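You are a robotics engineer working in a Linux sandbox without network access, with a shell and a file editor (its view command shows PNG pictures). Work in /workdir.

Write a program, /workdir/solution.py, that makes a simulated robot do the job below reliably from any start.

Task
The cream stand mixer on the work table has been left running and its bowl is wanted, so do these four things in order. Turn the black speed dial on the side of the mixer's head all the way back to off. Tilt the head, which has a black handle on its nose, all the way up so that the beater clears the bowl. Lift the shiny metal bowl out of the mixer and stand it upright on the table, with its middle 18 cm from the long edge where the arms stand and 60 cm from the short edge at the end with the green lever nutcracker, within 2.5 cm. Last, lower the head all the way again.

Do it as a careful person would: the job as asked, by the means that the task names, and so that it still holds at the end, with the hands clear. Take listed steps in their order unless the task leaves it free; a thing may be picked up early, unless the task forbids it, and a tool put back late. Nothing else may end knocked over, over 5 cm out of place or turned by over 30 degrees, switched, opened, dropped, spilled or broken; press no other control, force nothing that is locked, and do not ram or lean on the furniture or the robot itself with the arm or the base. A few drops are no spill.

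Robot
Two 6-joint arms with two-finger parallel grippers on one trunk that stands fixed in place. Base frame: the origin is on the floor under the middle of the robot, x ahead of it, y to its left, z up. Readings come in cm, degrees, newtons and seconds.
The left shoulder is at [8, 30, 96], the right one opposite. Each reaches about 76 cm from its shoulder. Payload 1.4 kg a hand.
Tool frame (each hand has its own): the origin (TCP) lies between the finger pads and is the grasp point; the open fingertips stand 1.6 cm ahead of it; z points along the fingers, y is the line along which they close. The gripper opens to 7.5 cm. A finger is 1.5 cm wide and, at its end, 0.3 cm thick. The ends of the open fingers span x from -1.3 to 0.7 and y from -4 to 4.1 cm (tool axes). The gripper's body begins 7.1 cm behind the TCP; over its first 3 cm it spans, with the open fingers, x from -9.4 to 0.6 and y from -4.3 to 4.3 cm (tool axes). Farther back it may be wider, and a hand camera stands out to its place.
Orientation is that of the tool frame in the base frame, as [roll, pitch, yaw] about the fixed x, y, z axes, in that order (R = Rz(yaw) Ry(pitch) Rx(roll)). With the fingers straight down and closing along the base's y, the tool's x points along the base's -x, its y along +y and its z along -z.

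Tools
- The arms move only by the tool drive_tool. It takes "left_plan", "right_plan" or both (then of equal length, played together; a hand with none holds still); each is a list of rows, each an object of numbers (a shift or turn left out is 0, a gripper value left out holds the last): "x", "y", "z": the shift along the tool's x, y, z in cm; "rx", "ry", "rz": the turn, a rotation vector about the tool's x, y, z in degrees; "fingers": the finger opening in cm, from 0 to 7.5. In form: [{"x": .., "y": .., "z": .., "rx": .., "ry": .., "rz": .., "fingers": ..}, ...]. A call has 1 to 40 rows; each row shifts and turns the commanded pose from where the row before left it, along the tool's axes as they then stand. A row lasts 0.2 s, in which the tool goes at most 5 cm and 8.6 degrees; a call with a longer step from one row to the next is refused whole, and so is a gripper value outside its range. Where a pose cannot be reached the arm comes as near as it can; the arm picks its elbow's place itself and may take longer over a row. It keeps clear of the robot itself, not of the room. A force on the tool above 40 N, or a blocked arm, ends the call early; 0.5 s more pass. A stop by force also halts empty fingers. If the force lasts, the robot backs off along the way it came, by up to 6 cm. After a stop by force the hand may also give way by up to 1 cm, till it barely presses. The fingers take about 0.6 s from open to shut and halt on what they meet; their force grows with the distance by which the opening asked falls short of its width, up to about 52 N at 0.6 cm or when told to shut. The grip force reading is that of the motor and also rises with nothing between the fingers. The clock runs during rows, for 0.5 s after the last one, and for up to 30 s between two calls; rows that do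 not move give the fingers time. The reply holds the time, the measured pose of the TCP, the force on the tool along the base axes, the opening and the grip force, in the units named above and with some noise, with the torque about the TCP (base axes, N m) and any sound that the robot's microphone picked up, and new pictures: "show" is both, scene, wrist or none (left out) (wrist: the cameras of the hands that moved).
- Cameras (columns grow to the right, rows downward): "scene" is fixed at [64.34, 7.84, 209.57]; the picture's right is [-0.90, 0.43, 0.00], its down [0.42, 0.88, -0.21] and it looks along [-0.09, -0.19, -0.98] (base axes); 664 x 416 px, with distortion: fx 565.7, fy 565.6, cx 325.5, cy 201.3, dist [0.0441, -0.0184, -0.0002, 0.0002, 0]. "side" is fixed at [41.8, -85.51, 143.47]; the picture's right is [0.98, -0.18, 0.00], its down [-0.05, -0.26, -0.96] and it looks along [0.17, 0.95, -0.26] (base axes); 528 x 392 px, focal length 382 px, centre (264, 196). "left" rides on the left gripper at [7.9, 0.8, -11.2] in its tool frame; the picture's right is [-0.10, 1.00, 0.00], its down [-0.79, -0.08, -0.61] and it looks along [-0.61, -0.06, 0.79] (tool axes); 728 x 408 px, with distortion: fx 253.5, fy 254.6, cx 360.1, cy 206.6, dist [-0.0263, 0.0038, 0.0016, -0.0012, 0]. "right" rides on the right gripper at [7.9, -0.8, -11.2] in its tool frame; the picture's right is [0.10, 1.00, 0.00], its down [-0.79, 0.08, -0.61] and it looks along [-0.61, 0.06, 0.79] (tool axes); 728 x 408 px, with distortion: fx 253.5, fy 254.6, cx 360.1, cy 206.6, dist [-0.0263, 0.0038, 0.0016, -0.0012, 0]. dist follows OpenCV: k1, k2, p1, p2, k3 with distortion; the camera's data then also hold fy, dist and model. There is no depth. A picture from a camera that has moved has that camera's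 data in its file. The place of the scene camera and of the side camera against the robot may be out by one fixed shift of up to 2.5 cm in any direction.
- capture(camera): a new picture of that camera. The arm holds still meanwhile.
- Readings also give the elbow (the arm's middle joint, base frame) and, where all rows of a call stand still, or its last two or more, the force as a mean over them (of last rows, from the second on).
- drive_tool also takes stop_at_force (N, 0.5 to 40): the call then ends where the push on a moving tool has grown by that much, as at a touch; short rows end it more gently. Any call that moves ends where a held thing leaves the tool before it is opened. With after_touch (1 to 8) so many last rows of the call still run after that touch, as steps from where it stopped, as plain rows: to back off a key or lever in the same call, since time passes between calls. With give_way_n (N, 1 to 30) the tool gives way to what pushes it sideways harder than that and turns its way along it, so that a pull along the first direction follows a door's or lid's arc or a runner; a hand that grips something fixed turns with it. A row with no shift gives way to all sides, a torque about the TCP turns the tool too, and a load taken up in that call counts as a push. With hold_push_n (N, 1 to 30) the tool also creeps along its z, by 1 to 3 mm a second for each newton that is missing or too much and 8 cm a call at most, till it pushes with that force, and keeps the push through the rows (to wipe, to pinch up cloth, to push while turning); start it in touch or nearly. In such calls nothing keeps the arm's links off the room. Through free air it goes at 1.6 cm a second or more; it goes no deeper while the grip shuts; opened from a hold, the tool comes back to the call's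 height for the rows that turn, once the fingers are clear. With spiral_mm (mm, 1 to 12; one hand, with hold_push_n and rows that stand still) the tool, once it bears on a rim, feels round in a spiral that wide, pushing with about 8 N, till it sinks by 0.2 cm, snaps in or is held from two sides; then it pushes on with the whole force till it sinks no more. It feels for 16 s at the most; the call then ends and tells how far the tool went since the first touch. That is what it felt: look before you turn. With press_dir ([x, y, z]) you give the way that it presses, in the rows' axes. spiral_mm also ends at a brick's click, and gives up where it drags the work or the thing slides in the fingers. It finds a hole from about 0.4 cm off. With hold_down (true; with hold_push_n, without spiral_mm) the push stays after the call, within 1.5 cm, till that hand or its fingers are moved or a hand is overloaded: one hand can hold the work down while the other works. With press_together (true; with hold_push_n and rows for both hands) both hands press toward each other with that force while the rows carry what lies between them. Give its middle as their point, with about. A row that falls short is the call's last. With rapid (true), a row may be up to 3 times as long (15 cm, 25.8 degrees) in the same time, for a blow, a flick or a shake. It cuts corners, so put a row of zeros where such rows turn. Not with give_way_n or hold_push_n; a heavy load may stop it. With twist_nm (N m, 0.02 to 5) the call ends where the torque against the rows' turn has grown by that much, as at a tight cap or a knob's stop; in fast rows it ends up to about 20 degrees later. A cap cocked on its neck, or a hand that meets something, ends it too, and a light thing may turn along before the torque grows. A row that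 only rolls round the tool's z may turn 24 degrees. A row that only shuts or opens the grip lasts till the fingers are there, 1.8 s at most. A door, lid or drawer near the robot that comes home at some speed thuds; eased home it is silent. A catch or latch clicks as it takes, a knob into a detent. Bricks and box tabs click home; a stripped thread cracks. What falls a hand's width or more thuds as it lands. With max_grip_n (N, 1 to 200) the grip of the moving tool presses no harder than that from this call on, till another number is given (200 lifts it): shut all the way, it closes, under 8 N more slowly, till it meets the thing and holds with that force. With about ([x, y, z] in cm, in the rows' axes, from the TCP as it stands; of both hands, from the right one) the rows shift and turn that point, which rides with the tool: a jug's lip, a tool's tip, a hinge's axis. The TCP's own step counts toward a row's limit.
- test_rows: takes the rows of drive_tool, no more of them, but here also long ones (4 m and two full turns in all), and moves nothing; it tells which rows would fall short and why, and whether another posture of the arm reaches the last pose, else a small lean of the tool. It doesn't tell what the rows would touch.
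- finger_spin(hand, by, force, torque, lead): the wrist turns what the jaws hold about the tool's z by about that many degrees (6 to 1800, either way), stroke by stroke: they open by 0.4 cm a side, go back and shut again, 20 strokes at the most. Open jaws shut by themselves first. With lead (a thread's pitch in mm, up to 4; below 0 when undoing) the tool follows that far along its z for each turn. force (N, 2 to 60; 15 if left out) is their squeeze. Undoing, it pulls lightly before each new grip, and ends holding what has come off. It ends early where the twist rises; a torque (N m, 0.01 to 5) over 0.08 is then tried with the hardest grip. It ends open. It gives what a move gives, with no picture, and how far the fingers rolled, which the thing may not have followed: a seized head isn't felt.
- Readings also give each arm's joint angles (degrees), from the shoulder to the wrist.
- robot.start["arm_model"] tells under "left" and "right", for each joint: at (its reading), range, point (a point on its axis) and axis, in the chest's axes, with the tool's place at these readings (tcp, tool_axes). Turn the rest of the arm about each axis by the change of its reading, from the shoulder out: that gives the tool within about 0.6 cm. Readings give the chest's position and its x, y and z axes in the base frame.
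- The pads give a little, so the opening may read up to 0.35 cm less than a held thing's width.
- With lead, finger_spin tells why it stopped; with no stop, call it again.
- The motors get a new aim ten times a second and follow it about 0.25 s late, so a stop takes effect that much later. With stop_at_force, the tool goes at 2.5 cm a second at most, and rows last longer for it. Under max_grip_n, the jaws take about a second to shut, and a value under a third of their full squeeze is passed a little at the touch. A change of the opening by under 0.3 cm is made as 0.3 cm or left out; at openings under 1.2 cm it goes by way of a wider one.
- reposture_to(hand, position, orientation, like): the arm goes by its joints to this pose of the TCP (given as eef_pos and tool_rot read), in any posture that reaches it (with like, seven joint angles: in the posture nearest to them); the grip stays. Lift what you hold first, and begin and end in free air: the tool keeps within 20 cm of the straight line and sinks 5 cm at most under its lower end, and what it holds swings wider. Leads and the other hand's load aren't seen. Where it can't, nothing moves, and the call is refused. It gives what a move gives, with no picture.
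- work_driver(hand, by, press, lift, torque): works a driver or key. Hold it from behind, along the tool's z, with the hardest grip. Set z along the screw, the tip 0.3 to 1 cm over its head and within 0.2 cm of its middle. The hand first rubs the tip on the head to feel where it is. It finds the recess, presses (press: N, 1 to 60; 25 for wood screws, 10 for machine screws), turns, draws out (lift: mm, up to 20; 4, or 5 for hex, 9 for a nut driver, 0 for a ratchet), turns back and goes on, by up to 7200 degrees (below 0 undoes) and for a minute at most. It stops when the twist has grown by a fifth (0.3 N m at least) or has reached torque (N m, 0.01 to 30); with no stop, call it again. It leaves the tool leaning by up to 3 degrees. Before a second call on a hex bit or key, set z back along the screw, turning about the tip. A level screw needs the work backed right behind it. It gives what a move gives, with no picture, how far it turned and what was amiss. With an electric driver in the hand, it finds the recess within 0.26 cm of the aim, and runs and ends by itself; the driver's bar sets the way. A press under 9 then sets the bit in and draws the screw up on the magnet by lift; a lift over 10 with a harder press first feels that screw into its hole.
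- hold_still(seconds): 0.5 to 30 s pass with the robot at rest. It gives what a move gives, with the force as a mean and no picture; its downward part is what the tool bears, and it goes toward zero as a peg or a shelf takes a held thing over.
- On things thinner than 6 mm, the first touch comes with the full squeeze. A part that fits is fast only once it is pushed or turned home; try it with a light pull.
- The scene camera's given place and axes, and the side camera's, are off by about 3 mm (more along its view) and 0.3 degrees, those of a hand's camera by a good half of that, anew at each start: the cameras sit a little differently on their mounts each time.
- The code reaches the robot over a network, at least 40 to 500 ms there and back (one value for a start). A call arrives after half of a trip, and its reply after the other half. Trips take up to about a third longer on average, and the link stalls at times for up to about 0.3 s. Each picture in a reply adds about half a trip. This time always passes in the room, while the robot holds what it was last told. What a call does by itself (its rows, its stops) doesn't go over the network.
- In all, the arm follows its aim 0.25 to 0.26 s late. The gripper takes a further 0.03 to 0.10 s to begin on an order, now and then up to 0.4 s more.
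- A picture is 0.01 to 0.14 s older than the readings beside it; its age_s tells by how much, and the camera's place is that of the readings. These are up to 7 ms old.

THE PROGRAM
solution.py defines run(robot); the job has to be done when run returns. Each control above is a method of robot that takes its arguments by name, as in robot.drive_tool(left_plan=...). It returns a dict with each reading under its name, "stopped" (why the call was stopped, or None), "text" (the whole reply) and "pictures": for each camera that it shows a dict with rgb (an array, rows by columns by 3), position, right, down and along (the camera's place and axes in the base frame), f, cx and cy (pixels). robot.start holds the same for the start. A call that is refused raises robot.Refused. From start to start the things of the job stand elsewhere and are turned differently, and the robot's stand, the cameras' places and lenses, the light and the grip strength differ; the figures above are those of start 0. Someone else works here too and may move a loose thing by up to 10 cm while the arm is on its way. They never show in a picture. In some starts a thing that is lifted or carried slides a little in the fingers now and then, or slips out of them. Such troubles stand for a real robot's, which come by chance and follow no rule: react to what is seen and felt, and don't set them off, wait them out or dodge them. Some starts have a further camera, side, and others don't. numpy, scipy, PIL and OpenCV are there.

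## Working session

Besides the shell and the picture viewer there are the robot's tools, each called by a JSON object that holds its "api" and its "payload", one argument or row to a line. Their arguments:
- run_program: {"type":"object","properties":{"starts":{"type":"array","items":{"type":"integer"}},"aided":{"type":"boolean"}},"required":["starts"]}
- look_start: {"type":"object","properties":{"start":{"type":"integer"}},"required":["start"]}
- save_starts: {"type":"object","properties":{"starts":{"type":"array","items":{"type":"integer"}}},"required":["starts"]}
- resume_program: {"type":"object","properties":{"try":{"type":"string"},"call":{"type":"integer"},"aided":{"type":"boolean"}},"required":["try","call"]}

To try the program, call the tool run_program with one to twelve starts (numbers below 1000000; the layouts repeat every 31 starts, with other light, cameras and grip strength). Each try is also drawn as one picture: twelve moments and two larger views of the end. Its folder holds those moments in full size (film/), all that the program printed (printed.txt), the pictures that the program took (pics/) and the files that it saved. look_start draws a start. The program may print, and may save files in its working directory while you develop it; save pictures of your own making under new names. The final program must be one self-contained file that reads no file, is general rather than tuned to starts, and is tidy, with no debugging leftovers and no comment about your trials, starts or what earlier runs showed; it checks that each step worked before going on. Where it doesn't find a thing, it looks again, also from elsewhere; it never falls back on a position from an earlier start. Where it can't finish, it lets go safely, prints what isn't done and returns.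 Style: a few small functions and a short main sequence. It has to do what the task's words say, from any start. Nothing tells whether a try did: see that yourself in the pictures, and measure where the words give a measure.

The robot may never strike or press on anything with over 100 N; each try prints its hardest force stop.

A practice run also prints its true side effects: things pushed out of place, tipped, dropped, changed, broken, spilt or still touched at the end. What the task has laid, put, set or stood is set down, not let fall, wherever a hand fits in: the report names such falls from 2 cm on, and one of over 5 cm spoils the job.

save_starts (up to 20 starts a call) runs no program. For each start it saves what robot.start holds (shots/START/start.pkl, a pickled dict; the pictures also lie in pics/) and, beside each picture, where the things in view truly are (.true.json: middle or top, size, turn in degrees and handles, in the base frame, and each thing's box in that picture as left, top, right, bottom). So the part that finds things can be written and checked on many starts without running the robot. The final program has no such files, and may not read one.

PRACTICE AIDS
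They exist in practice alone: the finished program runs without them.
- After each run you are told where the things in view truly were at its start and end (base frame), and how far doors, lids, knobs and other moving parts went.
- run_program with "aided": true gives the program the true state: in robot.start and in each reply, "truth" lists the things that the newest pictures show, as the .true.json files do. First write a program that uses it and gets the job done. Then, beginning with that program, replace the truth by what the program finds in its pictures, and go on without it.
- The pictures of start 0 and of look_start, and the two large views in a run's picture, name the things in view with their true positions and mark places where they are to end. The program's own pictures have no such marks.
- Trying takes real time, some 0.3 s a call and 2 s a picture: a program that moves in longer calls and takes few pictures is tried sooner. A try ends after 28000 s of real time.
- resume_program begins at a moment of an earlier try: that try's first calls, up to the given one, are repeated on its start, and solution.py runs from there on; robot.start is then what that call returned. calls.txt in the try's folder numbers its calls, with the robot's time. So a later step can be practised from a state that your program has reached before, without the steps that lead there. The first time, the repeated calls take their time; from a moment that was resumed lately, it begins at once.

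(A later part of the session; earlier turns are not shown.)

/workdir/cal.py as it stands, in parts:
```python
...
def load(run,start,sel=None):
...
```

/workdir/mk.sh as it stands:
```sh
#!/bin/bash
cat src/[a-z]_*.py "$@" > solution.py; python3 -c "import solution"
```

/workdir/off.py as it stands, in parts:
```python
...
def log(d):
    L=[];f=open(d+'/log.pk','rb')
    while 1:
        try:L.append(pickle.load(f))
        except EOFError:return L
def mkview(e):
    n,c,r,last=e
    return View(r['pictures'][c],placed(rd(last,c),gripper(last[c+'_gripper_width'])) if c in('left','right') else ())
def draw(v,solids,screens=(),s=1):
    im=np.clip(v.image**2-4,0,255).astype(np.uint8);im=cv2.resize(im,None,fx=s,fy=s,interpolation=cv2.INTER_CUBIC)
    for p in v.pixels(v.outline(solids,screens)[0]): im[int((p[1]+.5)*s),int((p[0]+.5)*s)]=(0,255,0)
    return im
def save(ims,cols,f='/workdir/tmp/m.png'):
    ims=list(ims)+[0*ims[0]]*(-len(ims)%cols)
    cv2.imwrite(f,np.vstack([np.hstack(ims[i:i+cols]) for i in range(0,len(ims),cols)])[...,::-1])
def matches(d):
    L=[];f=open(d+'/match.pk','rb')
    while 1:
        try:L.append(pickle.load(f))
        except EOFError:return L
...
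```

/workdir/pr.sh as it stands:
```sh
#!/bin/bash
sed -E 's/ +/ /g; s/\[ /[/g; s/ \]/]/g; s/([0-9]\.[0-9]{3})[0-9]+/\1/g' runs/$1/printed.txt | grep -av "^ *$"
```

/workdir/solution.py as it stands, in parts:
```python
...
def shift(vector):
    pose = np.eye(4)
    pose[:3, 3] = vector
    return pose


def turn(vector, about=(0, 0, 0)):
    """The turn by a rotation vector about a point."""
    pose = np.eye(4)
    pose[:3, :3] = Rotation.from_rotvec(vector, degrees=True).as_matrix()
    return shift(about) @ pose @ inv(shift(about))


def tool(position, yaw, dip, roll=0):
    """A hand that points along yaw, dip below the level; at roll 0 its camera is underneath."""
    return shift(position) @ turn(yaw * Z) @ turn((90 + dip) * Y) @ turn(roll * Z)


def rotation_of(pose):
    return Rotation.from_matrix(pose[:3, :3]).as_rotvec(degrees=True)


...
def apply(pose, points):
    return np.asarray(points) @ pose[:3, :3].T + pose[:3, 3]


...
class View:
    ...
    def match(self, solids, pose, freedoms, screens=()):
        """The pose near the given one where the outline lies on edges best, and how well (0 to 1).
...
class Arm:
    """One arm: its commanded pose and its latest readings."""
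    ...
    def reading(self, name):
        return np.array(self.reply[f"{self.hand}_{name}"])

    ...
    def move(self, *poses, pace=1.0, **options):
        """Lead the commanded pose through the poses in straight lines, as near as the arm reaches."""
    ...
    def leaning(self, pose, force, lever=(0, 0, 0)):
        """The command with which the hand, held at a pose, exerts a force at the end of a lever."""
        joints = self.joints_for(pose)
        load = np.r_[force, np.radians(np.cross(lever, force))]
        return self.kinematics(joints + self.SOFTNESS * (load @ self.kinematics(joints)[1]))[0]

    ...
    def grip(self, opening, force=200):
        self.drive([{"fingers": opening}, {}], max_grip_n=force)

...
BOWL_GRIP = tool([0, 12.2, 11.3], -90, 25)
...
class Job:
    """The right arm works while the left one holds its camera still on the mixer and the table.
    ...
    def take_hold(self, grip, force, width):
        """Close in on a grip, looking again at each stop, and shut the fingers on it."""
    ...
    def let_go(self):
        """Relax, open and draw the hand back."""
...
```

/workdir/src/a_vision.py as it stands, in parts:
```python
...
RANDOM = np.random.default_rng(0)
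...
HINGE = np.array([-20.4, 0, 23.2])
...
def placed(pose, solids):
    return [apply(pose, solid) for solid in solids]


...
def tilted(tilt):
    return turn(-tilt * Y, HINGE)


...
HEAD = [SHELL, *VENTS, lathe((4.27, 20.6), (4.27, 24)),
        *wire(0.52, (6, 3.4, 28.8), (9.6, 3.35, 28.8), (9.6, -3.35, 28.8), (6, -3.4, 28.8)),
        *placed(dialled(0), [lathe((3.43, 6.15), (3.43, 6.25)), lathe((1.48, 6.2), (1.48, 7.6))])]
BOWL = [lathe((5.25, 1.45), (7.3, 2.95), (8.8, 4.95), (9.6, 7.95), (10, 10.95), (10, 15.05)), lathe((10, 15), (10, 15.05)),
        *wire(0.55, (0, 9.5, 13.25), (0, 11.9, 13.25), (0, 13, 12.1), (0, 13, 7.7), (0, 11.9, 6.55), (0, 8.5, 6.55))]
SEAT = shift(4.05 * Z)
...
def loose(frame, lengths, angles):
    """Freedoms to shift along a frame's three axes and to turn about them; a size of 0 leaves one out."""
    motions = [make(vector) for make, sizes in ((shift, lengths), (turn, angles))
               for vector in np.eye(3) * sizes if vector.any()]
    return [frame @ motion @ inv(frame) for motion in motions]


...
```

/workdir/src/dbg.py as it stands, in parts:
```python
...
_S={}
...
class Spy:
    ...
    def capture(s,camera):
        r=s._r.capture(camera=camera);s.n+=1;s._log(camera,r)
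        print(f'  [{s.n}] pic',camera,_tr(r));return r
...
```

View /workdir/tmp/m.png

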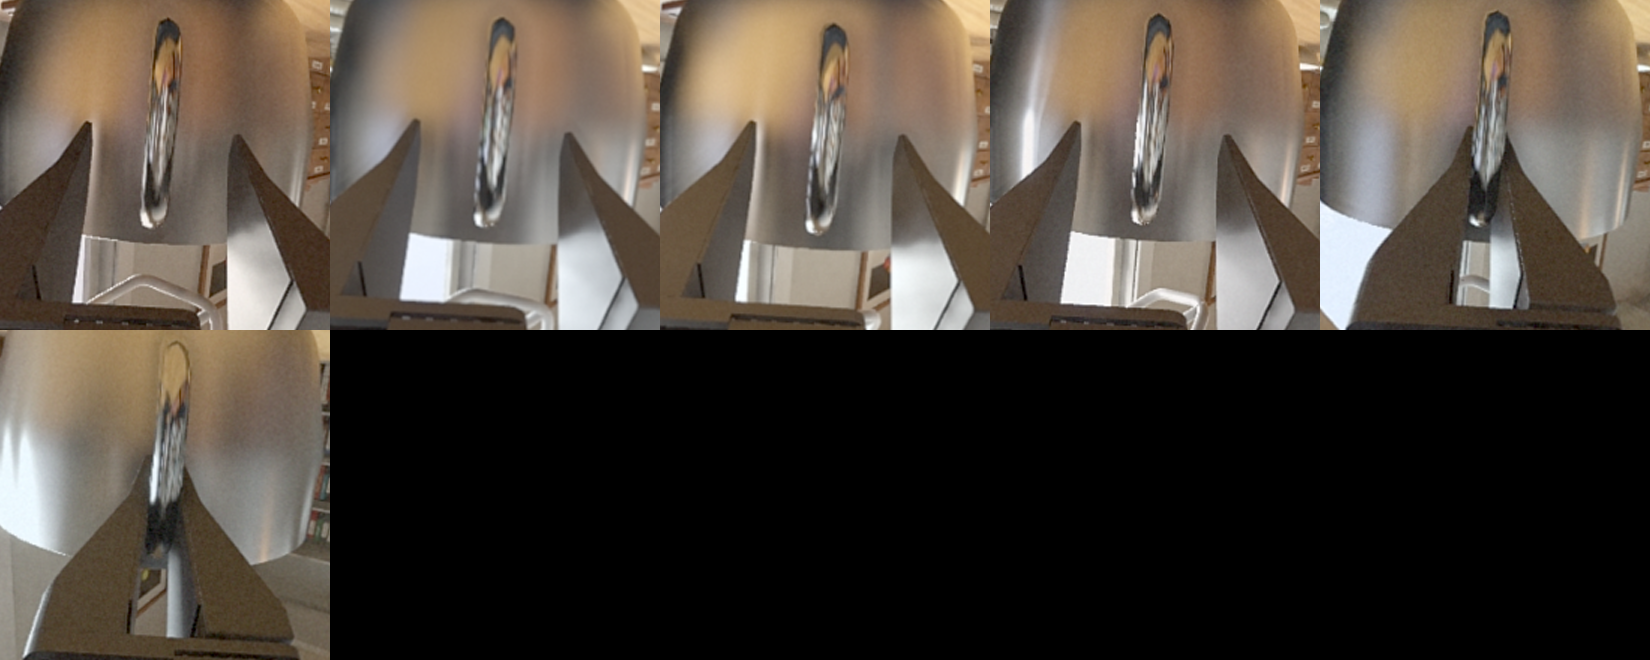

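```bash
cd /workdir && ./pr.sh 010_start21 | sed -n '/STEP stand/,/TAKE_HOLD/p' | sed -n '4,7p' | cut -c1-120; cat >> src/dbg.py <<'E'
_ji=Job.__init__
def _j(s,r): _ji(s,r);_S['job']=s
Job.__init__=_j
_d2=Arm.drive
def _d3(s,rows,**k):
    _d2(s,rows,**k);j=_S['job']
    with open('state.pk','ab') as f: pickle.dump((s.robot.n,{k:v for k,v in vars(j).items() if k not in('robot','arm','watcher','lookouts')},[(a.command,{k:v for k,v in a.reply.items() if k!='pictures'}) for a in (j.arm,j.watcher)]),f)
Arm.drive=_d3
E
sed -i "s/    finally: print('\\\\n'\*3000,end='')/    except Exception:\n        import traceback;print('CRASH',traceback.format_exc())\n    print('\\\\n'*3000,end='')/" src/dbg.py
cat > body.py <<'E'
def run(robot):
    robot.start['arm_model']=pickle.load(open('/workdir/shots/21/start.pkl','rb'))['arm_model']
    job=Job(robot);arm=job.arm;job.tilt=50
    f=open('/workdir/runs/010_start21/match.pk','rb')
    while 1:
        m=pickle.load(f)
        if m[0]==60: job.mixer=m[5];break
    def truth():
        t={t['name']:t for t in robot.capture(camera='left')['truth']}['mixer bowl'];a=np.radians(t['yaw'])
        c=apply(inv(_S['M']),np.array(t['centre'])-[1.77*np.cos(a),1.77*np.sin(a),7.55])
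        return shift(c)@turn((t['yaw']+135)*Z),t['tilt']
    for name,g in (('A',BOWL_GRIP),('A',BOWL_GRIP),('high',tool([0,12.0,12.3],-90,20)),('steep',tool([0,12.2,9],-90,50)),('low',tool([0,11.6,7.2],-90,35)),('stub45',tool([0,12,12],-90,45))):
        job.bowl=truth()[0]
        job.take_hold(job.bowl@g,200,1.1);p=arm.pose;c=arm.command
        hold=inv(p)@job.mixer@job.bowl
        arm.move(arm.leaning(shift(2.8*Z)@p@turn(-4*Y),7*Z,p[:3,:3]@hold[:3,3]),pace=.3)
        for force in (200,40,30,22,15):
            arm.grip(0,force);t=truth()[1];P=arm.pose
            print('RES',name,force,arm.opening,arm.reading('gripper_force'),'T',round(P[:3,1]@arm.reading('wrist_torque'),2),'pitch',rotation_of(inv(p)@P)[1].round(1),'tilt',t)
            if t>6: break
        arm.move(c,pace=.3);job.let_go()
E
./mk.sh body.py src/dbg.py; grep -n -A4 "try: _run" solution.py
```

```text
 match 15 [64.7 -22.6 81.2] d [0. -0.1 0.] [0. 0. 0.1] fit 0.256
 [59] r 93 at [46.8 -39.1 100.6] err [-0.3 0.1 0.3] [0 -1 0] F [-4 4 -1] w 5.56 q [-31 16 95 45 26 -60] 
 [60] r 94 at [48.8 -37.2 99.7] err [-0.1 -0.1 0.7] [0 -1 0] F [-1 -1 2] w 5.56 q [-27 16 98 35 28 -52] 
 [61] pic right head 50.0
668:    try: _run(_S['r'])
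669-    except Exception:
670-        import traceback;print('CRASH',traceback.format_exc())
671-    print('\n'*3000,end='')
672-def _wrap(ns,name,fmt):
```

```bash
cd /workdir && sed -i 's/m\[0\]==60/m[0]==61/' body.py && ./mk.sh body.py src/dbg.py
```

```text
(no output)
```

{"api": "resume_program", "payload": {
  "try": "010_start21",
  "call": 59,
  "aided": true
}}

```text
start 21: the program ran to its end; ended at 238 s after 131 calls; force stops 0; side effects: none; picture: runs/011_start21/film.png
truly, at the start (base frame, cm): stand mixer speed dial middle [69.9, -37.9, 108.8], turned to 60.0 degrees (shut 0.0, open 120.0); stand mixer head middle [69.8, -27.4, 108.6], turned to -0.0 degrees (shut 0.0, open 50.0); mixer bowl middle [62.8, -23.0, 91.6], turned -135.0 degrees; work table top [90.0, -40.0, 80.0], turned -90.0 degrees; stand mixer beater middle [64.1, -21.8, 93.1], turned to 2952.6 degrees (shut 0.0, open 180.0); stand mixer middle [69.0, -26.7, 91.2], turned -135.0 degrees; daisy head middle [80.5, 12.8, 80.7], turned -50.0 degrees
truly, at the end (base frame, cm): stand mixer speed dial middle [74.2, -42.1, 110.6], turned to 0.0 degrees (shut 0.0, open 120.0); stand mixer head middle [75.8, -33.5, 116.2], turned to 49.9 degrees (shut 0.0, open 50.0); mixer bowl middle [60.3, -26.1, 91.6], turned -137.0 degrees; work table top [90.0, -40.0, 80.0], turned -90.0 degrees; stand mixer beater middle [63.8, -21.5, 112.4], turned to 16820.4 degrees (shut 0.0, open 180.0); stand mixer middle [69.0, -26.7, 91.2], turned -135.0 degrees
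truly, parts that move: stand mixer speed dial turns from 0 (shut) to 120 (open) degrees: 60 at the start, -0 to 60 on the way, 0 at the end; stand mixer head turns from 0 (shut) to 50 (open) degrees: -0 at the start, -0 to 50 on the way, 49.9 at the end; stand mixer beater turns from 0 (shut) to 180 (open) degrees: 2952.6 at the start, 2952.6 to 16820.4 on the way, 16820.4 at the end; typewriter Z key slides from 0 (shut) to 12 (open) mm: -0 at the start, -0 to -0 on the way, -0 at the end; typewriter X key slides from 0 (shut) to 12 (open) mm: -0 at the start, -0 to -0 on the way, -0 at the end; typewriter A key slides from 0 (shut) to 12 (open) mm: -0 at the start, -0 to -0 on the way, -0 at the end; typewriter S key slides from 0 (shut) to 12 (open) mm: -0 at the start, -0 to -0 on the way, -0 at the end; typewriter C key slides from 0 (shut) to 12 (open) mm: -0 at the start, -0 to -0 on the way, -0 at the end
```

```bash
cd /workdir && ./pr.sh 011_start21 | grep -aE "RES|TAKE|CRASH|Error|Failure"
```

```text
TAKE_HOLD [0.05 -0.03 -0.03] [0. 0. 0.] 0.86
RES A 200 0.94 57.0 T 0.31 pitch -5.9 tilt 6
RES A 40 0.96 35.6 T 0.35 pitch -6.1 tilt 7
TAKE_HOLD [-0.08 0.03 0.01] [-0. -0. -0.] 0.88
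RES A 200 0.88 57.2 T 0.74 pitch -1.9 tilt 2
RES A 40 0.88 35.4 T 0.74 pitch -2.0 tilt 2
RES A 30 0.9 28.6 T 0.76 pitch -2.6 tilt 1
RES A 22 0.92 24.0 T 0.57 pitch -2.9 tilt 6
RES A 15 0.96 16.0 T 0.44 pitch -4.5 tilt 11
TAKE_HOLD [0.02 0.04 0.05] [-0. 0. -0.] 0.92
RES high 200 0.92 57.0 T 0.4 pitch -4.2 tilt 11
TAKE_HOLD [-0.1 -0.01 0.01] [0. -0. -0.] 0.8
RES steep 200 0.8 56.8 T 0.24 pitch -8.0 tilt 14
TAKE_HOLD [0.35 -0.26 0.17] [0. 0. 0.] 0.96
RES low 200 0.96 57.3 T 0.31 pitch -6.7 tilt 17
TAKE_HOLD [0.08 -0.06 0.06] [-0. -0. 0.] 0.88
RES stub45 200 0.86 57.3 T 0.41 pitch -4.8 tilt 11
```

```bash
cd /workdir && ./pr.sh 010_start0 | sed -n '/STEP stand/,/TAKE_HOLD/p' | sed -n '5,7p' | cut -c1-100
cat > body.py <<'E'
def run(robot):
    robot.start['arm_model']=pickle.load(open('/workdir/shots/0/start.pkl','rb'))['arm_model']
    job=Job(robot);arm=job.arm;job.tilt=50
    f=open('/workdir/runs/010_start0/match.pk','rb')
    while 1:
        m=pickle.load(f)
        if m[0]>=58 and len(m[1])==22: job.mixer=m[5];break
    def truth():
        t={t['name']:t for t in robot.capture(camera='left')['truth']}['mixer bowl'];a=np.radians(t['yaw'])
        c=apply(inv(_S['M']),np.array(t['centre'])-[1.77*np.cos(a),1.77*np.sin(a),7.55])
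        return shift(c)@turn((t['yaw']+135)*Z),t['tilt']
    for name in ((12.2,11.3,25),(12.7,11.3,25),(12.2,10,25),(12.8,10,25),(13.4,10,25),(12.2,10,12),(13,10,12),(12.2,11.3,12),(12.2,10.5,35),(12.2,8.5,25),(12.2,12,25),(12.2,11.3,25)):
        g=tool([0,*name[:2]],-90,name[2])
        job.bowl=truth()[0]
        job.take_hold(job.bowl@g,200,1.1);p=arm.pose;c=arm.command;w=arm.opening
        hold=inv(p)@job.mixer@job.bowl
        arm.move(arm.leaning(shift(2.8*Z)@p@turn(-4*Y),7*Z,p[:3,:3]@hold[:3,3]),pace=.3);o=[]
        for force in (200,32,24,17,12):
            arm.grip(0,force);t=truth()[1];P=arm.pose
            o+=[f"| {arm.reading('gripper_force'):.0f}N w {arm.opening} T {P[:3,1]@arm.reading('wrist_torque'):.2f} tilt {t}"]
            if t>6: break
        print('RES',name,w,*o)
        arm.move(job.mixer@SEAT@inv(job.bowl)@inv(job.mixer)@arm.command,job.mixer@SEAT@g,pace=.3);job.let_go()
E
./mk.sh body.py src/dbg.py
```

```text
 [59] r 99 at [47.7 -30.6 100.9] err [-0.1 0.1 0.2] [0 -1 0] F [-2 1 0] w 5.47 q [-18 7 107 26 34 -4
 [60] r 100 at [49.6 -28.5 100.] err [-0.1 0.1 0.6] [0 -1 0] F [0 -2 2] w 5.47 q [-14 10 107 19 37 -
 [61] pic right head 50.0
```

{"api": "resume_program", "payload": {
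  "try": "010_start0",
  "call": 59,
  "aided": true
}}

```text
start 0: the program ran to its end; ended at 413 s after 234 calls; force stops 0; side effects: none; picture: runs/012_start0/film.png
truly, at the start (base frame, cm): stand mixer speed dial middle [69.9, -28.8, 108.8], turned to 60.0 degrees (shut 0.0, open 120.0); stand mixer head middle [69.8, -18.3, 108.6], turned to -0.0 degrees (shut 0.0, open 50.0); mixer bowl middle [62.8, -13.9, 91.6], turned -135.0 degrees; work table top [90.0, -45.0, 80.0], turned -90.0 degrees; stand mixer beater middle [64.1, -12.7, 93.1], turned to 2952.6 degrees (shut 0.0, open 180.0); stand mixer middle [69.0, -17.6, 91.2], turned -135.0 degrees; daisy head middle [80.5, 21.9, 80.7], turned -50.0 degrees; daisy head middle [84.0, 28.4, 80.7], turned -90.0 degrees
truly, at the end (base frame, cm): stand mixer speed dial middle [74.2, -33.0, 110.6], turned to 0.0 degrees (shut 0.0, open 120.0); stand mixer head middle [75.8, -24.4, 116.2], turned to 49.9 degrees (shut 0.0, open 50.0); mixer bowl middle [62.9, -14.2, 91.6], turned -136.0 degrees; stand mixer beater middle [63.8, -12.4, 112.4], turned to 17216.5 degrees (shut 0.0, open 180.0); stand mixer middle [69.0, -17.6, 91.2], turned -135.0 degrees
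truly, parts that move: stand mixer speed dial turns from 0 (shut) to 120 (open) degrees: 60 at the start, -0 to 60 on the way, 0 at the end; stand mixer head turns from 0 (shut) to 50 (open) degrees: -0 at the start, -0 to 50 on the way, 49.9 at the end; stand mixer beater turns from 0 (shut) to 180 (open) degrees: 2952.6 at the start, 2952.6 to 17216.5 on the way, 17216.5 at the end; typewriter Z key slides from 0 (shut) to 12 (open) mm: -0 at the start, -0 to -0 on the way, -0 at the end; typewriter A key slides from 0 (shut) to 12 (open) mm: -0 at the start, -0 to -0 on the way, -0 at the end; typewriter Q key slides from 0 (shut) to 12 (open) mm: -0 at the start, -0 to -0 on the way, -0 at the end
```

```bash
cd /workdir && ./pr.sh 012_start0 | grep -aE "RES|TAKE|CRASH|Error|Failure"
```

```text
TAKE_HOLD [-0.15 -0.04 0.04] [-0. -0. 0.] 0.9
RES (12.2, 11.3, 25) 0.9 | 52N w 0.9 T 0.74 tilt 2 | 32N w 0.9 T 0.72 tilt 2 | 24N w 0.93 T 0.55 tilt 9
TAKE_HOLD [-0.22 -0.05 0.07] [-0. -0. -0.] 0.9
RES (12.7, 11.3, 25) 0.9 | 52N w 0.9 T 0.45 tilt 11
TAKE_HOLD [-0.02 -0.07 0.13] [0. -0. -0.] 0.77
RES (12.2, 10, 25) 0.77 | 52N w 0.77 T 0.70 tilt 2 | 32N w 0.8 T 0.72 tilt 1 | 27N w 0.83 T 0.69 tilt 2 | 16N w 0.83 T 0.54 tilt 8
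TAKE_HOLD [-0.12 -0.14 0.15] [1. 0. 0.] 0.83
RES (12.8, 10, 25) 0.83 | 52N w 0.83 T 0.41 tilt 13
TAKE_HOLD [-0.11 -0.2 0.08] [0. 0. 0.] 0.96
RES (13.4, 10, 25) 0.96 | 52N w 0.93 T 0.31 tilt 14
TAKE_HOLD [-0.21 -0.09 0.05] [0. -0. -0.] 0.83
RES (12.2, 10, 12) 0.83 | 52N w 0.83 T 0.68 tilt 3 | 32N w 0.83 T 0.72 tilt 3 | 26N w 0.83 T 0.69 tilt 3 | 17N w 0.86 T 0.50 tilt 9
TAKE_HOLD [-0.11 -0.03 0.04] [-0. -0. 0.] 0.9
RES (13, 10, 12) 0.9 | 52N w 0.86 T 0.35 tilt 15
TAKE_HOLD [0.03 0.06 0.15] [0. 0. 0.] 0.9
RES (12.2, 11.3, 12) 0.9 | 52N w 0.9 T 0.71 tilt 2 | 32N w 0.93 T 0.57 tilt 9
TAKE_HOLD [0.27 -0.07 0.16] [0. 0. 0.] 0.8
RES (12.2, 10.5, 35) 0.8 | 52N w 0.8 T 0.68 tilt 6 | 32N w 0.83 T 0.55 tilt 9
TAKE_HOLD [0.04 -0.03 0.01] [0. 0. 1.] 0.77
RES (12.2, 8.5, 25) 0.77 | 52N w 0.77 T 0.42 tilt 10
TAKE_HOLD [0.15 -0.04 0.1] [0. 0. 0.] 0.9
RES (12.2, 12, 25) 0.9 | 51N w 0.9 T 0.53 tilt 11
TAKE_HOLD [0.11 -0.03 0.06] [0. 0. 0.] 0.86
RES (12.2, 11.3, 25) 0.86 | 53N w 0.86 T 0.63 tilt 3 | 32N w 0.9 T 0.61 tilt 3 | 25N w 0.9 T 0.61 tilt 8
```

```bash
cd /workdir && sed -i 's/    for name in ((12.2,11.3,25).*/    for name in ((11.5,10,25),(11.5,9.2,25),(11.5,8.4,25),(11.5,10.8,25),(11.5,11.6,25),(11.5,10,18),(11.5,9.2,18),(11.5,9.5,32),(11,10,22),(11.9,10,22)):/' body.py && ./mk.sh body.py src/dbg.py
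```

```text
(no output)
```

{"api": "resume_program", "payload": {
  "try": "010_start0",
  "call": 59,
  "aided": true
}}

```text
start 0: the program ran to its end; ended at 322 s after 183 calls; force stops 0; side effects: none; picture: runs/013_start0/film.png
truly, at the start (base frame, cm): stand mixer speed dial middle [69.9, -28.8, 108.8], turned to 60.0 degrees (shut 0.0, open 120.0); stand mixer head middle [69.8, -18.3, 108.6], turned to -0.0 degrees (shut 0.0, open 50.0); mixer bowl middle [62.8, -13.9, 91.6], turned -135.0 degrees; work table top [90.0, -45.0, 80.0], turned -90.0 degrees; stand mixer beater middle [64.1, -12.7, 93.1], turned to 2952.6 degrees (shut 0.0, open 180.0); stand mixer middle [69.0, -17.6, 91.2], turned -135.0 degrees; daisy head middle [80.5, 21.9, 80.7], turned -50.0 degrees; daisy head middle [84.0, 28.4, 80.7], turned -90.0 degrees
truly, at the end (base frame, cm): stand mixer speed dial middle [74.2, -33.0, 110.6], turned to 0.0 degrees (shut 0.0, open 120.0); stand mixer head middle [75.8, -24.4, 116.2], turned to 49.9 degrees (shut 0.0, open 50.0); mixer bowl middle [62.6, -13.1, 91.6], turned -142.0 degrees; stand mixer middle [69.0, -17.6, 91.2], turned -135.0 degrees; stand mixer beater middle [63.8, -12.4, 112.4], turned to 17216.5 degrees (shut 0.0, open 180.0); daisy head middle [82.0, 8.9, 80.7], turned 30.0 degrees; 50 gram weight middle [96.0, -21.6, 81.4], turned -90.0 degrees; 20 gram weight middle [96.0, -16.1, 81.0], turned -90.0 degrees; 100 gram weight middle [96.0, -27.1, 81.8], turned -90.0 degrees; 20 gram weight middle [96.0, -10.6, 81.0], turned -90.0 degrees; 200 gram weight middle [96.0, -32.6, 82.2], turned -90.0 degrees
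truly, parts that move: stand mixer speed dial turns from 0 (shut) to 120 (open) degrees: 60 at the start, 0 to 60 on the way, 0 at the end; stand mixer head turns from 0 (shut) to 50 (open) degrees: -0 at the start, -0 to 50 on the way, 49.9 at the end; stand mixer beater turns from 0 (shut) to 180 (open) degrees: 2952.6 at the start, 2952.6 to 17216.5 on the way, 17216.5 at the end
```

```bash
cd /workdir && ./pr.sh 013_start0 | grep -aE "RES|TAKE|CRASH|Error|Failure"
```

```text
TAKE_HOLD [0.33 0.07 0.07] [-0. 0. 0.] 0.77
RES (11.5, 10, 25) 0.77 | 52N w 0.77 T 0.73 tilt 3 | 32N w 0.77 T 0.72 tilt 2 | 26N w 0.8 T 0.72 tilt 2 | 17N w 0.83 T 0.51 tilt 9
TAKE_HOLD [0.24 0.01 0.08] [-0. 0. 1.] 0.74
RES (11.5, 9.2, 25) 0.74 | 52N w 0.74 T 0.69 tilt 2 | 32N w 0.74 T 0.74 tilt 2 | 26N w 0.77 T 0.68 tilt 3 | 18N w 0.8 T 0.37 tilt 13
TAKE_HOLD [0.14 -0.03 0.11] [0. 0. 0.] 0.7
RES (11.5, 8.4, 25) 0.7 | 52N w 0.7 T 0.65 tilt 2 | 32N w 0.7 T 0.71 tilt 2 | 25N w 0.77 T 0.35 tilt 14
TAKE_HOLD [0.07 -0.01 -0.06] [0. 0. 0.] 0.83
RES (11.5, 10.8, 25) 0.83 | 52N w 0.83 T 0.73 tilt 2 | 33N w 0.83 T 0.73 tilt 2 | 26N w 0.83 T 0.71 tilt 2 | 17N w 0.9 T 0.53 tilt 9
TAKE_HOLD [0.11 -0.03 0.1] [-0. -0. 0.] 0.9
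RES (11.5, 11.6, 25) 0.9 | 52N w 0.9 T 0.75 tilt 2 | 32N w 0.9 T 0.64 tilt 2 | 25N w 0.93 T 0.45 tilt 11
TAKE_HOLD [0.17 0.04 0.] [-0. 0. 0.] 0.77
RES (11.5, 10, 18) 0.77 | 52N w 0.77 T 0.74 tilt 2 | 32N w 0.8 T 0.72 tilt 2 | 27N w 0.83 T 0.69 tilt 2 | 17N w 0.83 T 0.49 tilt 9
TAKE_HOLD [0.28 -0.01 0.02] [-0. 0. 0.] 0.74
RES (11.5, 9.2, 18) 0.74 | 52N w 0.74 T 0.72 tilt 1 | 32N w 0.77 T 0.76 tilt 2 | 26N w 0.77 T 0.78 tilt 7
CRASH Traceback (most recent call last):
 raise Failure("the mixer is not where it was expected")
<run_path>.Failure: the mixer is not where it was expected
```

```bash
cd /workdir && for s in 0 5 8 21; do echo "== $s"; ./pr.sh 010_start$s | grep -aE "^(start|FIND|READ|WATCH_TILT|TAKE)" | tr '\n' ';' | sed 's/TAKE_HOLD/T/g; s/WATCH_TILT/tilt/g'; echo; ./pr.sh 010_start$s | grep -a "match 22" | sed 's/.*fit //' | tr '\n' ' '; echo; done; ./pr.sh 010_start5 | sed -n '/STEP tilt/,/STEP stand/p' | sed -n '/TAKE_HOLD/,$p' | grep -a "\] r " | cut -c1-110;  ./pr.sh 010_start5 | sed -n '/STEP stand/,/STEP lower/p' | sed -n '/TAKE_HOLD/,$p' | grep -av "\] r "| sed -E 's/^ match.*fit/  fit/; s/.*bowl/true/' | paste - - -;./pr.sh 010_start8 | sed -n '/STEP stand/,/STEP lower/p' | sed -n '/TAKE_HOLD/,$p' | grep -av "\] r "| sed -E 's/^ match.*fit/  fit/; s/.*bowl/true/' | tail -n +2| paste - - -
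```

```text
== 0
start head -0.0; dial 60.0; goal [15.41 -16.69 0.];FIND_GOAL [14.94 -16.47 -0.];READ_DIAL 56 0.831;T [-0.08 0.09 0.05] [0. -0. -0.] 3.17;READ_DIAL -1 0.782;tilt -0.0;T [0.04 0.41 0.03] [-1. 0. -0.] 1.5;tilt 50.4;tilt 50.5;T [0.23 0.04 0.04] [-0. -0. 0.] 0.86;tilt 50.6;T [-0.09 0.07 -0.09] [-1. -0. -0.] 1.5;tilt -0.1;tilt -0.1;
0.3 0.276 0.265 0.276 0.248 0.292 0.255 0.275 0.266 0.283 0.267 0.353 0.335 0.289 0.244 0.249 0.235 0.306 0.359 0.33 0.322 
== 5
start head -0.0; dial 60.0; goal [15.2 -16.48 0.];FIND_GOAL [14.7 -16.4 0.];READ_DIAL 57 0.849;T [-0.08 -0.31 -0.06] [0. 0. 0.] 3.16;READ_DIAL -1 0.806;tilt -0.1;T [0. 0.19 -0.02] [-0. 0. -0.] 1.56;tilt 50.7;tilt 52.7;T [-0.11 -0.01 0.06] [0. -0. -0.] 0.88;tilt 52.4;T [0.33 0.12 -0.27] [2. -3. -1.] 1.58;tilt -0.2;tilt -0.2;
0.318 0.26 0.259 0.257 0.258 0.297 0.256 0.258 0.229 0.299 0.274 0.322 0.325 0.298 0.255 0.275 0.271 0.334 0.36 0.304 0.317 
== 8
start head -0.0; dial 60.0; goal [26.59 -27.86 0.];FIND_GOAL [26.29 -28.27 0.];READ_DIAL 56 0.895;T [0.17 0.14 0.03] [-0. 0. 1.] 3.17;READ_DIAL 3 0.793;tilt -0.1;T [-0.01 0.37 0.03] [-1. -0. 0.] 1.54;tilt 50.3;tilt 49.8;T [0.04 0.05 -0.01] [-0. -0. -0.] 0.87;tilt 49.9;T [-0.45 0.19 -0.23] [0. -1. -0.] 1.43;
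0.343 0.272 0.28 0.275 0.294 0.278 0.247 0.256 0.305 0.275 0.294 0.352 0.362 0.285 0.268 0.255 0.25 0.306 0.356 0.321 0.285 
== 21
start head -0.0; dial 60.0; goal [25.39 -26.66 0.];FIND_GOAL [25.38 -27.21 0.];READ_DIAL 55 0.867;T [-0.21 -0.06 -0.01] [-0. -0. 0.] 3.16;READ_DIAL 0 0.773;tilt 0.1;T [-0.06 0.39 -0.03] [-0. -0. 0.] 1.56;tilt 50.3;tilt 50.7;T [0.19 0.06 -0.07] [-0. 0. -0.] 0.86;tilt 50.9;T [0.68 0.32 -0.01] [-1. 0. -0.] 1.6;tilt 0.0;tilt 0.1;
0.317 0.29 0.294 0.288 0.294 0.287 0.262 0.285 0.253 0.292 0.284 0.356 0.323 0.325 0.294 0.285 0.258 0.19 0.299 0.3 0.312 
 [43] r 73 at [56. 11.5 109.2] err [-0.1 1.6 -7.2] [-9 7 1] F [-13 -9 -7] w 1.46 q [44 39 91 -51 92 -84] 
 [44] r 75 at [56.1 11.4 109.5] err [-0.1 3.1 -10.3] [-12 11 2] F [-12 -5 -10] w 1.46 q [44 39 91 -50 92 -83] 
 [45] r 76 at [56.2 11.2 109.8] err [0.4 4.6 -13.3] [-15 15 3] F [-22 -15 -13] w 1.46 q [44 38 91 -49 92 -82] 
 [46] r 77 at [57. 10.2 114.2] err [1.7 5.3 -12.2] [-14 15 5] F [-6 -2 -8] w 1.52 q [42 37 87 -50 90 -81] 
 [47] r 78 at [58.2 9. 117.9] err [0.9 5.5 -10.4] [-12 11 6] F [1 6 -7] w 1.52 q [41 34 81 -41 90 -73] 
 [48] r 80 at [59.6 7.5 121.1] err [0.4 5.6 -8.9] [-10 10 7] F [-9 -2 -10] w 1.52 q [38 33 73 -31 90 -64] 
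 [49] r 81 at [60.9 6. 123.5] err [-0.4 5.9 -7.9] [-9 9 9] F [-8 1 -8] w 1.46 q [36 33 64 -19 88 -57] 
 [50] r 82 at [62.4 4.4 125.7] err [-0.6 6.3 -7.1] [-8 8 10] F [-10 1 -10] w 1.46 q [34 36 54 -10 87 -50] 
 [51] r 83 at [64.2 2.6 127.8] err [-0.8 6.4 -5.8] [-6 7 11] F [-3 6 -6] w 1.46 q [31 41 38 0 85 -44] 
 [52] r 84 at [66.2 0.5 129.5] err [-0.8 6.6 -4.2] [-5 4 11] F [-6 4 -8] w 1.52 q [27 48 25 3 83 -38] 
 [53] r 85 at [66.4 0.2 129.5] err [-2.5 8.8 -3.6] [-6 5 15] F [1 13 3] w 1.54 q [26 48 24 2 79 -32] 
 [55] r 88 at [66.1 0.8 129.3] err [-0.3 0.6 -0.1] [-1 -1 2] F [-8 -4 -5] w 1.5 q [26 48 26 1 77 -32] 
 [56] r 89 at [66.2 0.6 129.6] err [-0.3 0.3 0.1] [0 0 1] F [-4 -1 -2] w 5.48 q [26 48 25 2 78 -32] 
 [57] r 90 at [59. -5.3 126.3] err [0.3 0.3 -0.6] [-1 1 0] F [7 4 3] w 5.48 q [23 16 83 -23 76 -31] 
TAKE_HOLD [-0.11 -0.01 0.06] [0. -0. -0.] 0.88	true [0.5 0.4 5.5] yaw 0.0 tilt 1	  fit 0.259
WATCH_BOWL [-2.2 0.4 5.] [-1.8 1.8 -2.4]	true [2.2 -0.6 8.] yaw 0.0 tilt 2	  fit 0.227
WATCH_BOWL [-0.2 -0.5 7.6] [-0.7 -0.8 -3.]	true [11.7 -6.7 10.] yaw 0.0 tilt 2	  fit 0.232
WATCH_BOWL [9.9 -6.9 9.6] [-1.2 1. -0.6]	true [16.4 -17. 6.7] yaw 0.0 tilt 6	  fit 0.196
WATCH_BOWL [15.1 -17.5 5.3] [2.7 2.7 -0.7]	true [16.4 -16.1 0.5] yaw -1.0 tilt 7	  fit 0.206
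WATCH_BOWL [15.4 -17. -0.8] [0. -1. -2.7]	true [16.1 -16.1 1.7] yaw 0.0 tilt 7	  fit 0.195
WATCH_BOWL [14.8 -16.9 0.3] [0.6 -0.8 -2.6]	true [15.7 -16.5 2.4] yaw -1.0 tilt 8	  fit 0.203
WATCH_BOWL [14.3 -17.5 1.] [-1. 0.1 -3.1]	true [16.1 -16.3 -0.] yaw 0.0 tilt 0	  fit 0.233
WATCH_BOWL [16.2 -16.4 -0.] [0. 0. -1.]	STEP lower the head	
true [0.2 0.3 5.7] yaw 0.0 tilt 2	  fit 0.241	WATCH_BOWL [0.1 0.4 5.6] [1.3 -0.8 0.1]
true [0.2 -0. 7.2] yaw 0.0 tilt 1	  fit 0.24	WATCH_BOWL [-0. -0.1 7.3] [-0.3 0.3 1.4]
true [10. -5.7 6.9] yaw 1.0 tilt 0	  fit 0.194	WATCH_BOWL [10. -5.8 7.2] [-0.7 0.3 2.6]
true [15.8 -16.5 6.2] yaw 0.0 tilt 1	  fit 0.244	WATCH_BOWL [15.6 -16.6 6.3] [-0.3 -0.3 1.8]
true [26.7 -28.6 1.9] yaw 0.0 tilt 1	  fit 0.23	WATCH_BOWL [26. -29.1 1.7] [-1.4 1.4 1.4]
true [26.9 -28.7 1.4] yaw 0.0 tilt 1	  fit 0.247	WATCH_BOWL [26.1 -28.8 0.9] [1.3 -0.4 0.1]
true [27. -28.8 0.] yaw 0.0 tilt 0	  fit 0.232	WATCH_BOWL [26.1 -29.2 -0.4] [-0.1 0.2 0.4]
true [27.1 -28.7 -0.] yaw 1.0 tilt 0	  fit 0.27	WATCH_BOWL [27.1 -28.8 0.] [0. -0. 1.1]
STEP lower the head		
```

```bash
cd /workdir && cat > t11.py <<'E'
from off import *
for d in sorted(glob.glob('runs/010*'))+['runs/009_start2']:
    L={e[0]:e for e in log(d) if e[0]};print(d)
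    for n,solids,pose,a,k,F,sc in matches(d):
        if len(solids)==22 and 58<n<71:
            v=mkview(L[n]);B=F@SEAT;o=[]
            for i in range(2):
                G=v.pose@turn(RANDOM.normal(0,1.5,3))@shift(RANDOM.normal(0,.7,3))@inv(v.pose)@B@turn(RANDOM.normal(0,7)*Z)
                R,fit=v.match(BOWL,G,loose(v.pose,1,2)+loose(G,0,10*Z));E=inv(B)@R
                o+=[(apply(E,[0,11.5,10])-[0,11.5,10]).round(1),rotation_of(E).round(),round(float(fit),2)]
            wrong=[round(float(v.match(solids,shift(w)@F,loose(v.pose,.6,1.2))[1]),2) for w in (5*Y,-6*X)]
            print(' ',n,*o,'wrong',wrong)
E
python3 t11.py
```

```text
runs/010_start0
  61 [ 0.6 -3.2  0.1] [-0. -1.  4.] 0.19 [ 0.1 -0.3  0.1] [ 2. -0. -0.] 0.18 wrong [0.08, 0.1]
  63 [ 0.  -0.1 -0.1] [-1. -1. -0.] 0.17 [ 0.  -0.4  0.1] [ 1. -0. -0.] 0.16 wrong [0.03, 0.08]
  66 [ 0.2 -1.9  0.5] [-4. -2.  3.] 0.2 [-0.  -0.1  0.1] [ 1. -0.  0.] 0.2 wrong [0.07, 0.08]
runs/010_start21
  61 [ 0.2 -2.8  0.1] [-0. -1.  1.] 0.21 [ 0.3 -3.3  0.2] [ 1. -1.  4.] 0.22 wrong [0.09, 0.11]
  63 [ 0.2 -3.2  0.5] [-2. -0.  4.] 0.16 [ 0.2 -3.3  0.5] [-1. -1.  4.] 0.16 wrong [0.08, 0.09]
  66 [ 2.6 -0.4  0.1] [  0.  -1. -13.] 0.21 [1.5 0.7 2.3] [-1.  4. -9.] 0.16 wrong [0.08, 0.08]
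runs/010_start5
  62 [ 0.1 -2.6  0.1] [-2.  0.  2.] 0.21 [ 0.1 -2.7  0.1] [-2.  0.  2.] 0.2 wrong [0.1, 0.11]
  64 [ 0.1 -1.6  0.2] [-1.  0.  1.] 0.17 [ 0.1 -1.6  0.2] [-4. -0.  2.] 0.18 wrong [0.07, 0.1]
  67 [ 0.  -2.   0.6] [-3. -0. -0.] 0.18 [ 0.1 -2.1  0.7] [-3.  1.  3.] 0.18 wrong [0.06, 0.08]
runs/010_start8
  64 [-0.  -0.3 -0.1] [ 1. -1.  0.] 0.2 [-0.  -0.2 -0.1] [ 0. -1.  0.] 0.2 wrong [0.1, 0.09]
  66 [ 0.1 -2.4  0.4] [1. 0. 4.] 0.15 [-0.  -0.2  0.1] [ 1. -0. -0.] 0.19 wrong [0.05, 0.09]
  69 [ 3.4 -0.5  0.1] [  0.  -1. -17.] 0.22 [ 0.  -0.1  0.1] [ 1. -1. -0.] 0.2 wrong [0.05, 0.08]
runs/009_start2
  61 [ 0.1 -0.1 -0.1] [ 1. -1. -1.] 0.2 [ 0.1 -0.1 -0.1] [ 0. -1. -1.] 0.2 wrong [0.09, 0.09]
  63 [-0.  -0.1 -0.1] [ 0. -1.  0.] 0.17 [-0.1 -0.6 -0.1] [ 0. -0. -1.] 0.17 wrong [0.06, 0.08]
  66 [-0.1 -0.1  0.1] [ 1. -2.  0.] 0.2 [-0.1 -0.1  0.1] [ 1. -2.  0.] 0.2 wrong [0.07, 0.07]
  69 [-0.  -0.   0.1] [ 0. -1.  0.] 0.22 [ 0.4 -2.6  0.9] [-3.  2.  2.] 0.14 wrong [0.05, 0.07]
```

```bash
cd /workdir && cat > t12.py <<'E'
from off import *
ims=[]
for d in sorted(glob.glob('runs/010*')):
    L={e[0]:e for e in log(d) if e[0]};print(d);Ms=matches(d);O=Ms[0][5];W=max(Ms[1:4],key=lambda m:m[6])[5];o=[]
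    for n,solids,pose,a,k,F,sc in Ms:
        if len(solids) in(13,15):
            v=mkview(L[n]);T={t['name']:t for t in L[n][2]['truth']};t=T['stand mixer head']['now'];B=W if L[n][1]=='left' else O
            R,fit=v.match(HEAD,B@tilted(t+5),loose(B@shift(HINGE),0,20*Y));o+=[f"{L[n][1][0]} {t}>{-rotation_of(inv(B)@R)[1]:.1f}({fit:.2f})"]
            if t>40 and L[n][1]=='left': im=draw(v,placed(R,HEAD))
    print(*o);ims.append(im)
save(ims,2)
E
python3 t12.py
```

```text
runs/010_start0
s -0.0>0.0(0.36) s -0.0>0.0(0.36) s -0.0>0.0(0.37) s -0.0>0.0(0.37) l -0.0>-0.0(0.37) l 50.0>52.0(0.22) l 50.0>52.3(0.20) s 50.0>66.6(0.08) s 50.0>66.6(0.08) s 50.0>66.6(0.08) s 50.0>66.6(0.08) l 50.0>52.3(0.21) l -0.0>0.0(0.31) l -0.0>-0.0(0.34)
runs/010_start21
s -0.0>-0.0(0.40) s -0.0>-0.0(0.40) s -0.0>0.0(0.40) s -0.0>-0.0(0.40) l -0.0>0.1(0.40) l 50.0>50.8(0.24) l 50.0>50.9(0.24) s 50.0>50.1(0.23) s 50.0>50.1(0.23) s 50.0>50.1(0.23) s 50.0>50.1(0.23) l 50.0>50.8(0.24) l -0.0>-0.0(0.36) l -0.0>0.0(0.37)
runs/010_start5
s -0.0>0.0(0.37) s -0.0>-0.0(0.37) s -0.0>-0.0(0.36) s -0.0>-0.0(0.37) l -0.0>-0.1(0.32) l 50.0>51.5(0.12) l 50.0>51.7(0.11) s 50.0>62.9(0.06) s 50.0>62.9(0.05) s 50.0>62.9(0.06) s 50.0>62.9(0.06) l 50.0>51.9(0.11) l -0.0>-0.1(0.24) l -0.0>-0.1(0.28)
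runs/010_start8
s -0.0>-0.0(0.41) s -0.0>-0.0(0.41) s -0.0>-0.0(0.41) s -0.0>0.0(0.41) l -0.0>-0.1(0.40) l 50.0>50.5(0.24) l 49.8>50.4(0.24) s 49.8>69.7(0.08) s 49.8>69.7(0.08) s 49.8>69.7(0.08) s 49.8>69.7(0.08) l 49.8>50.5(0.24)
```

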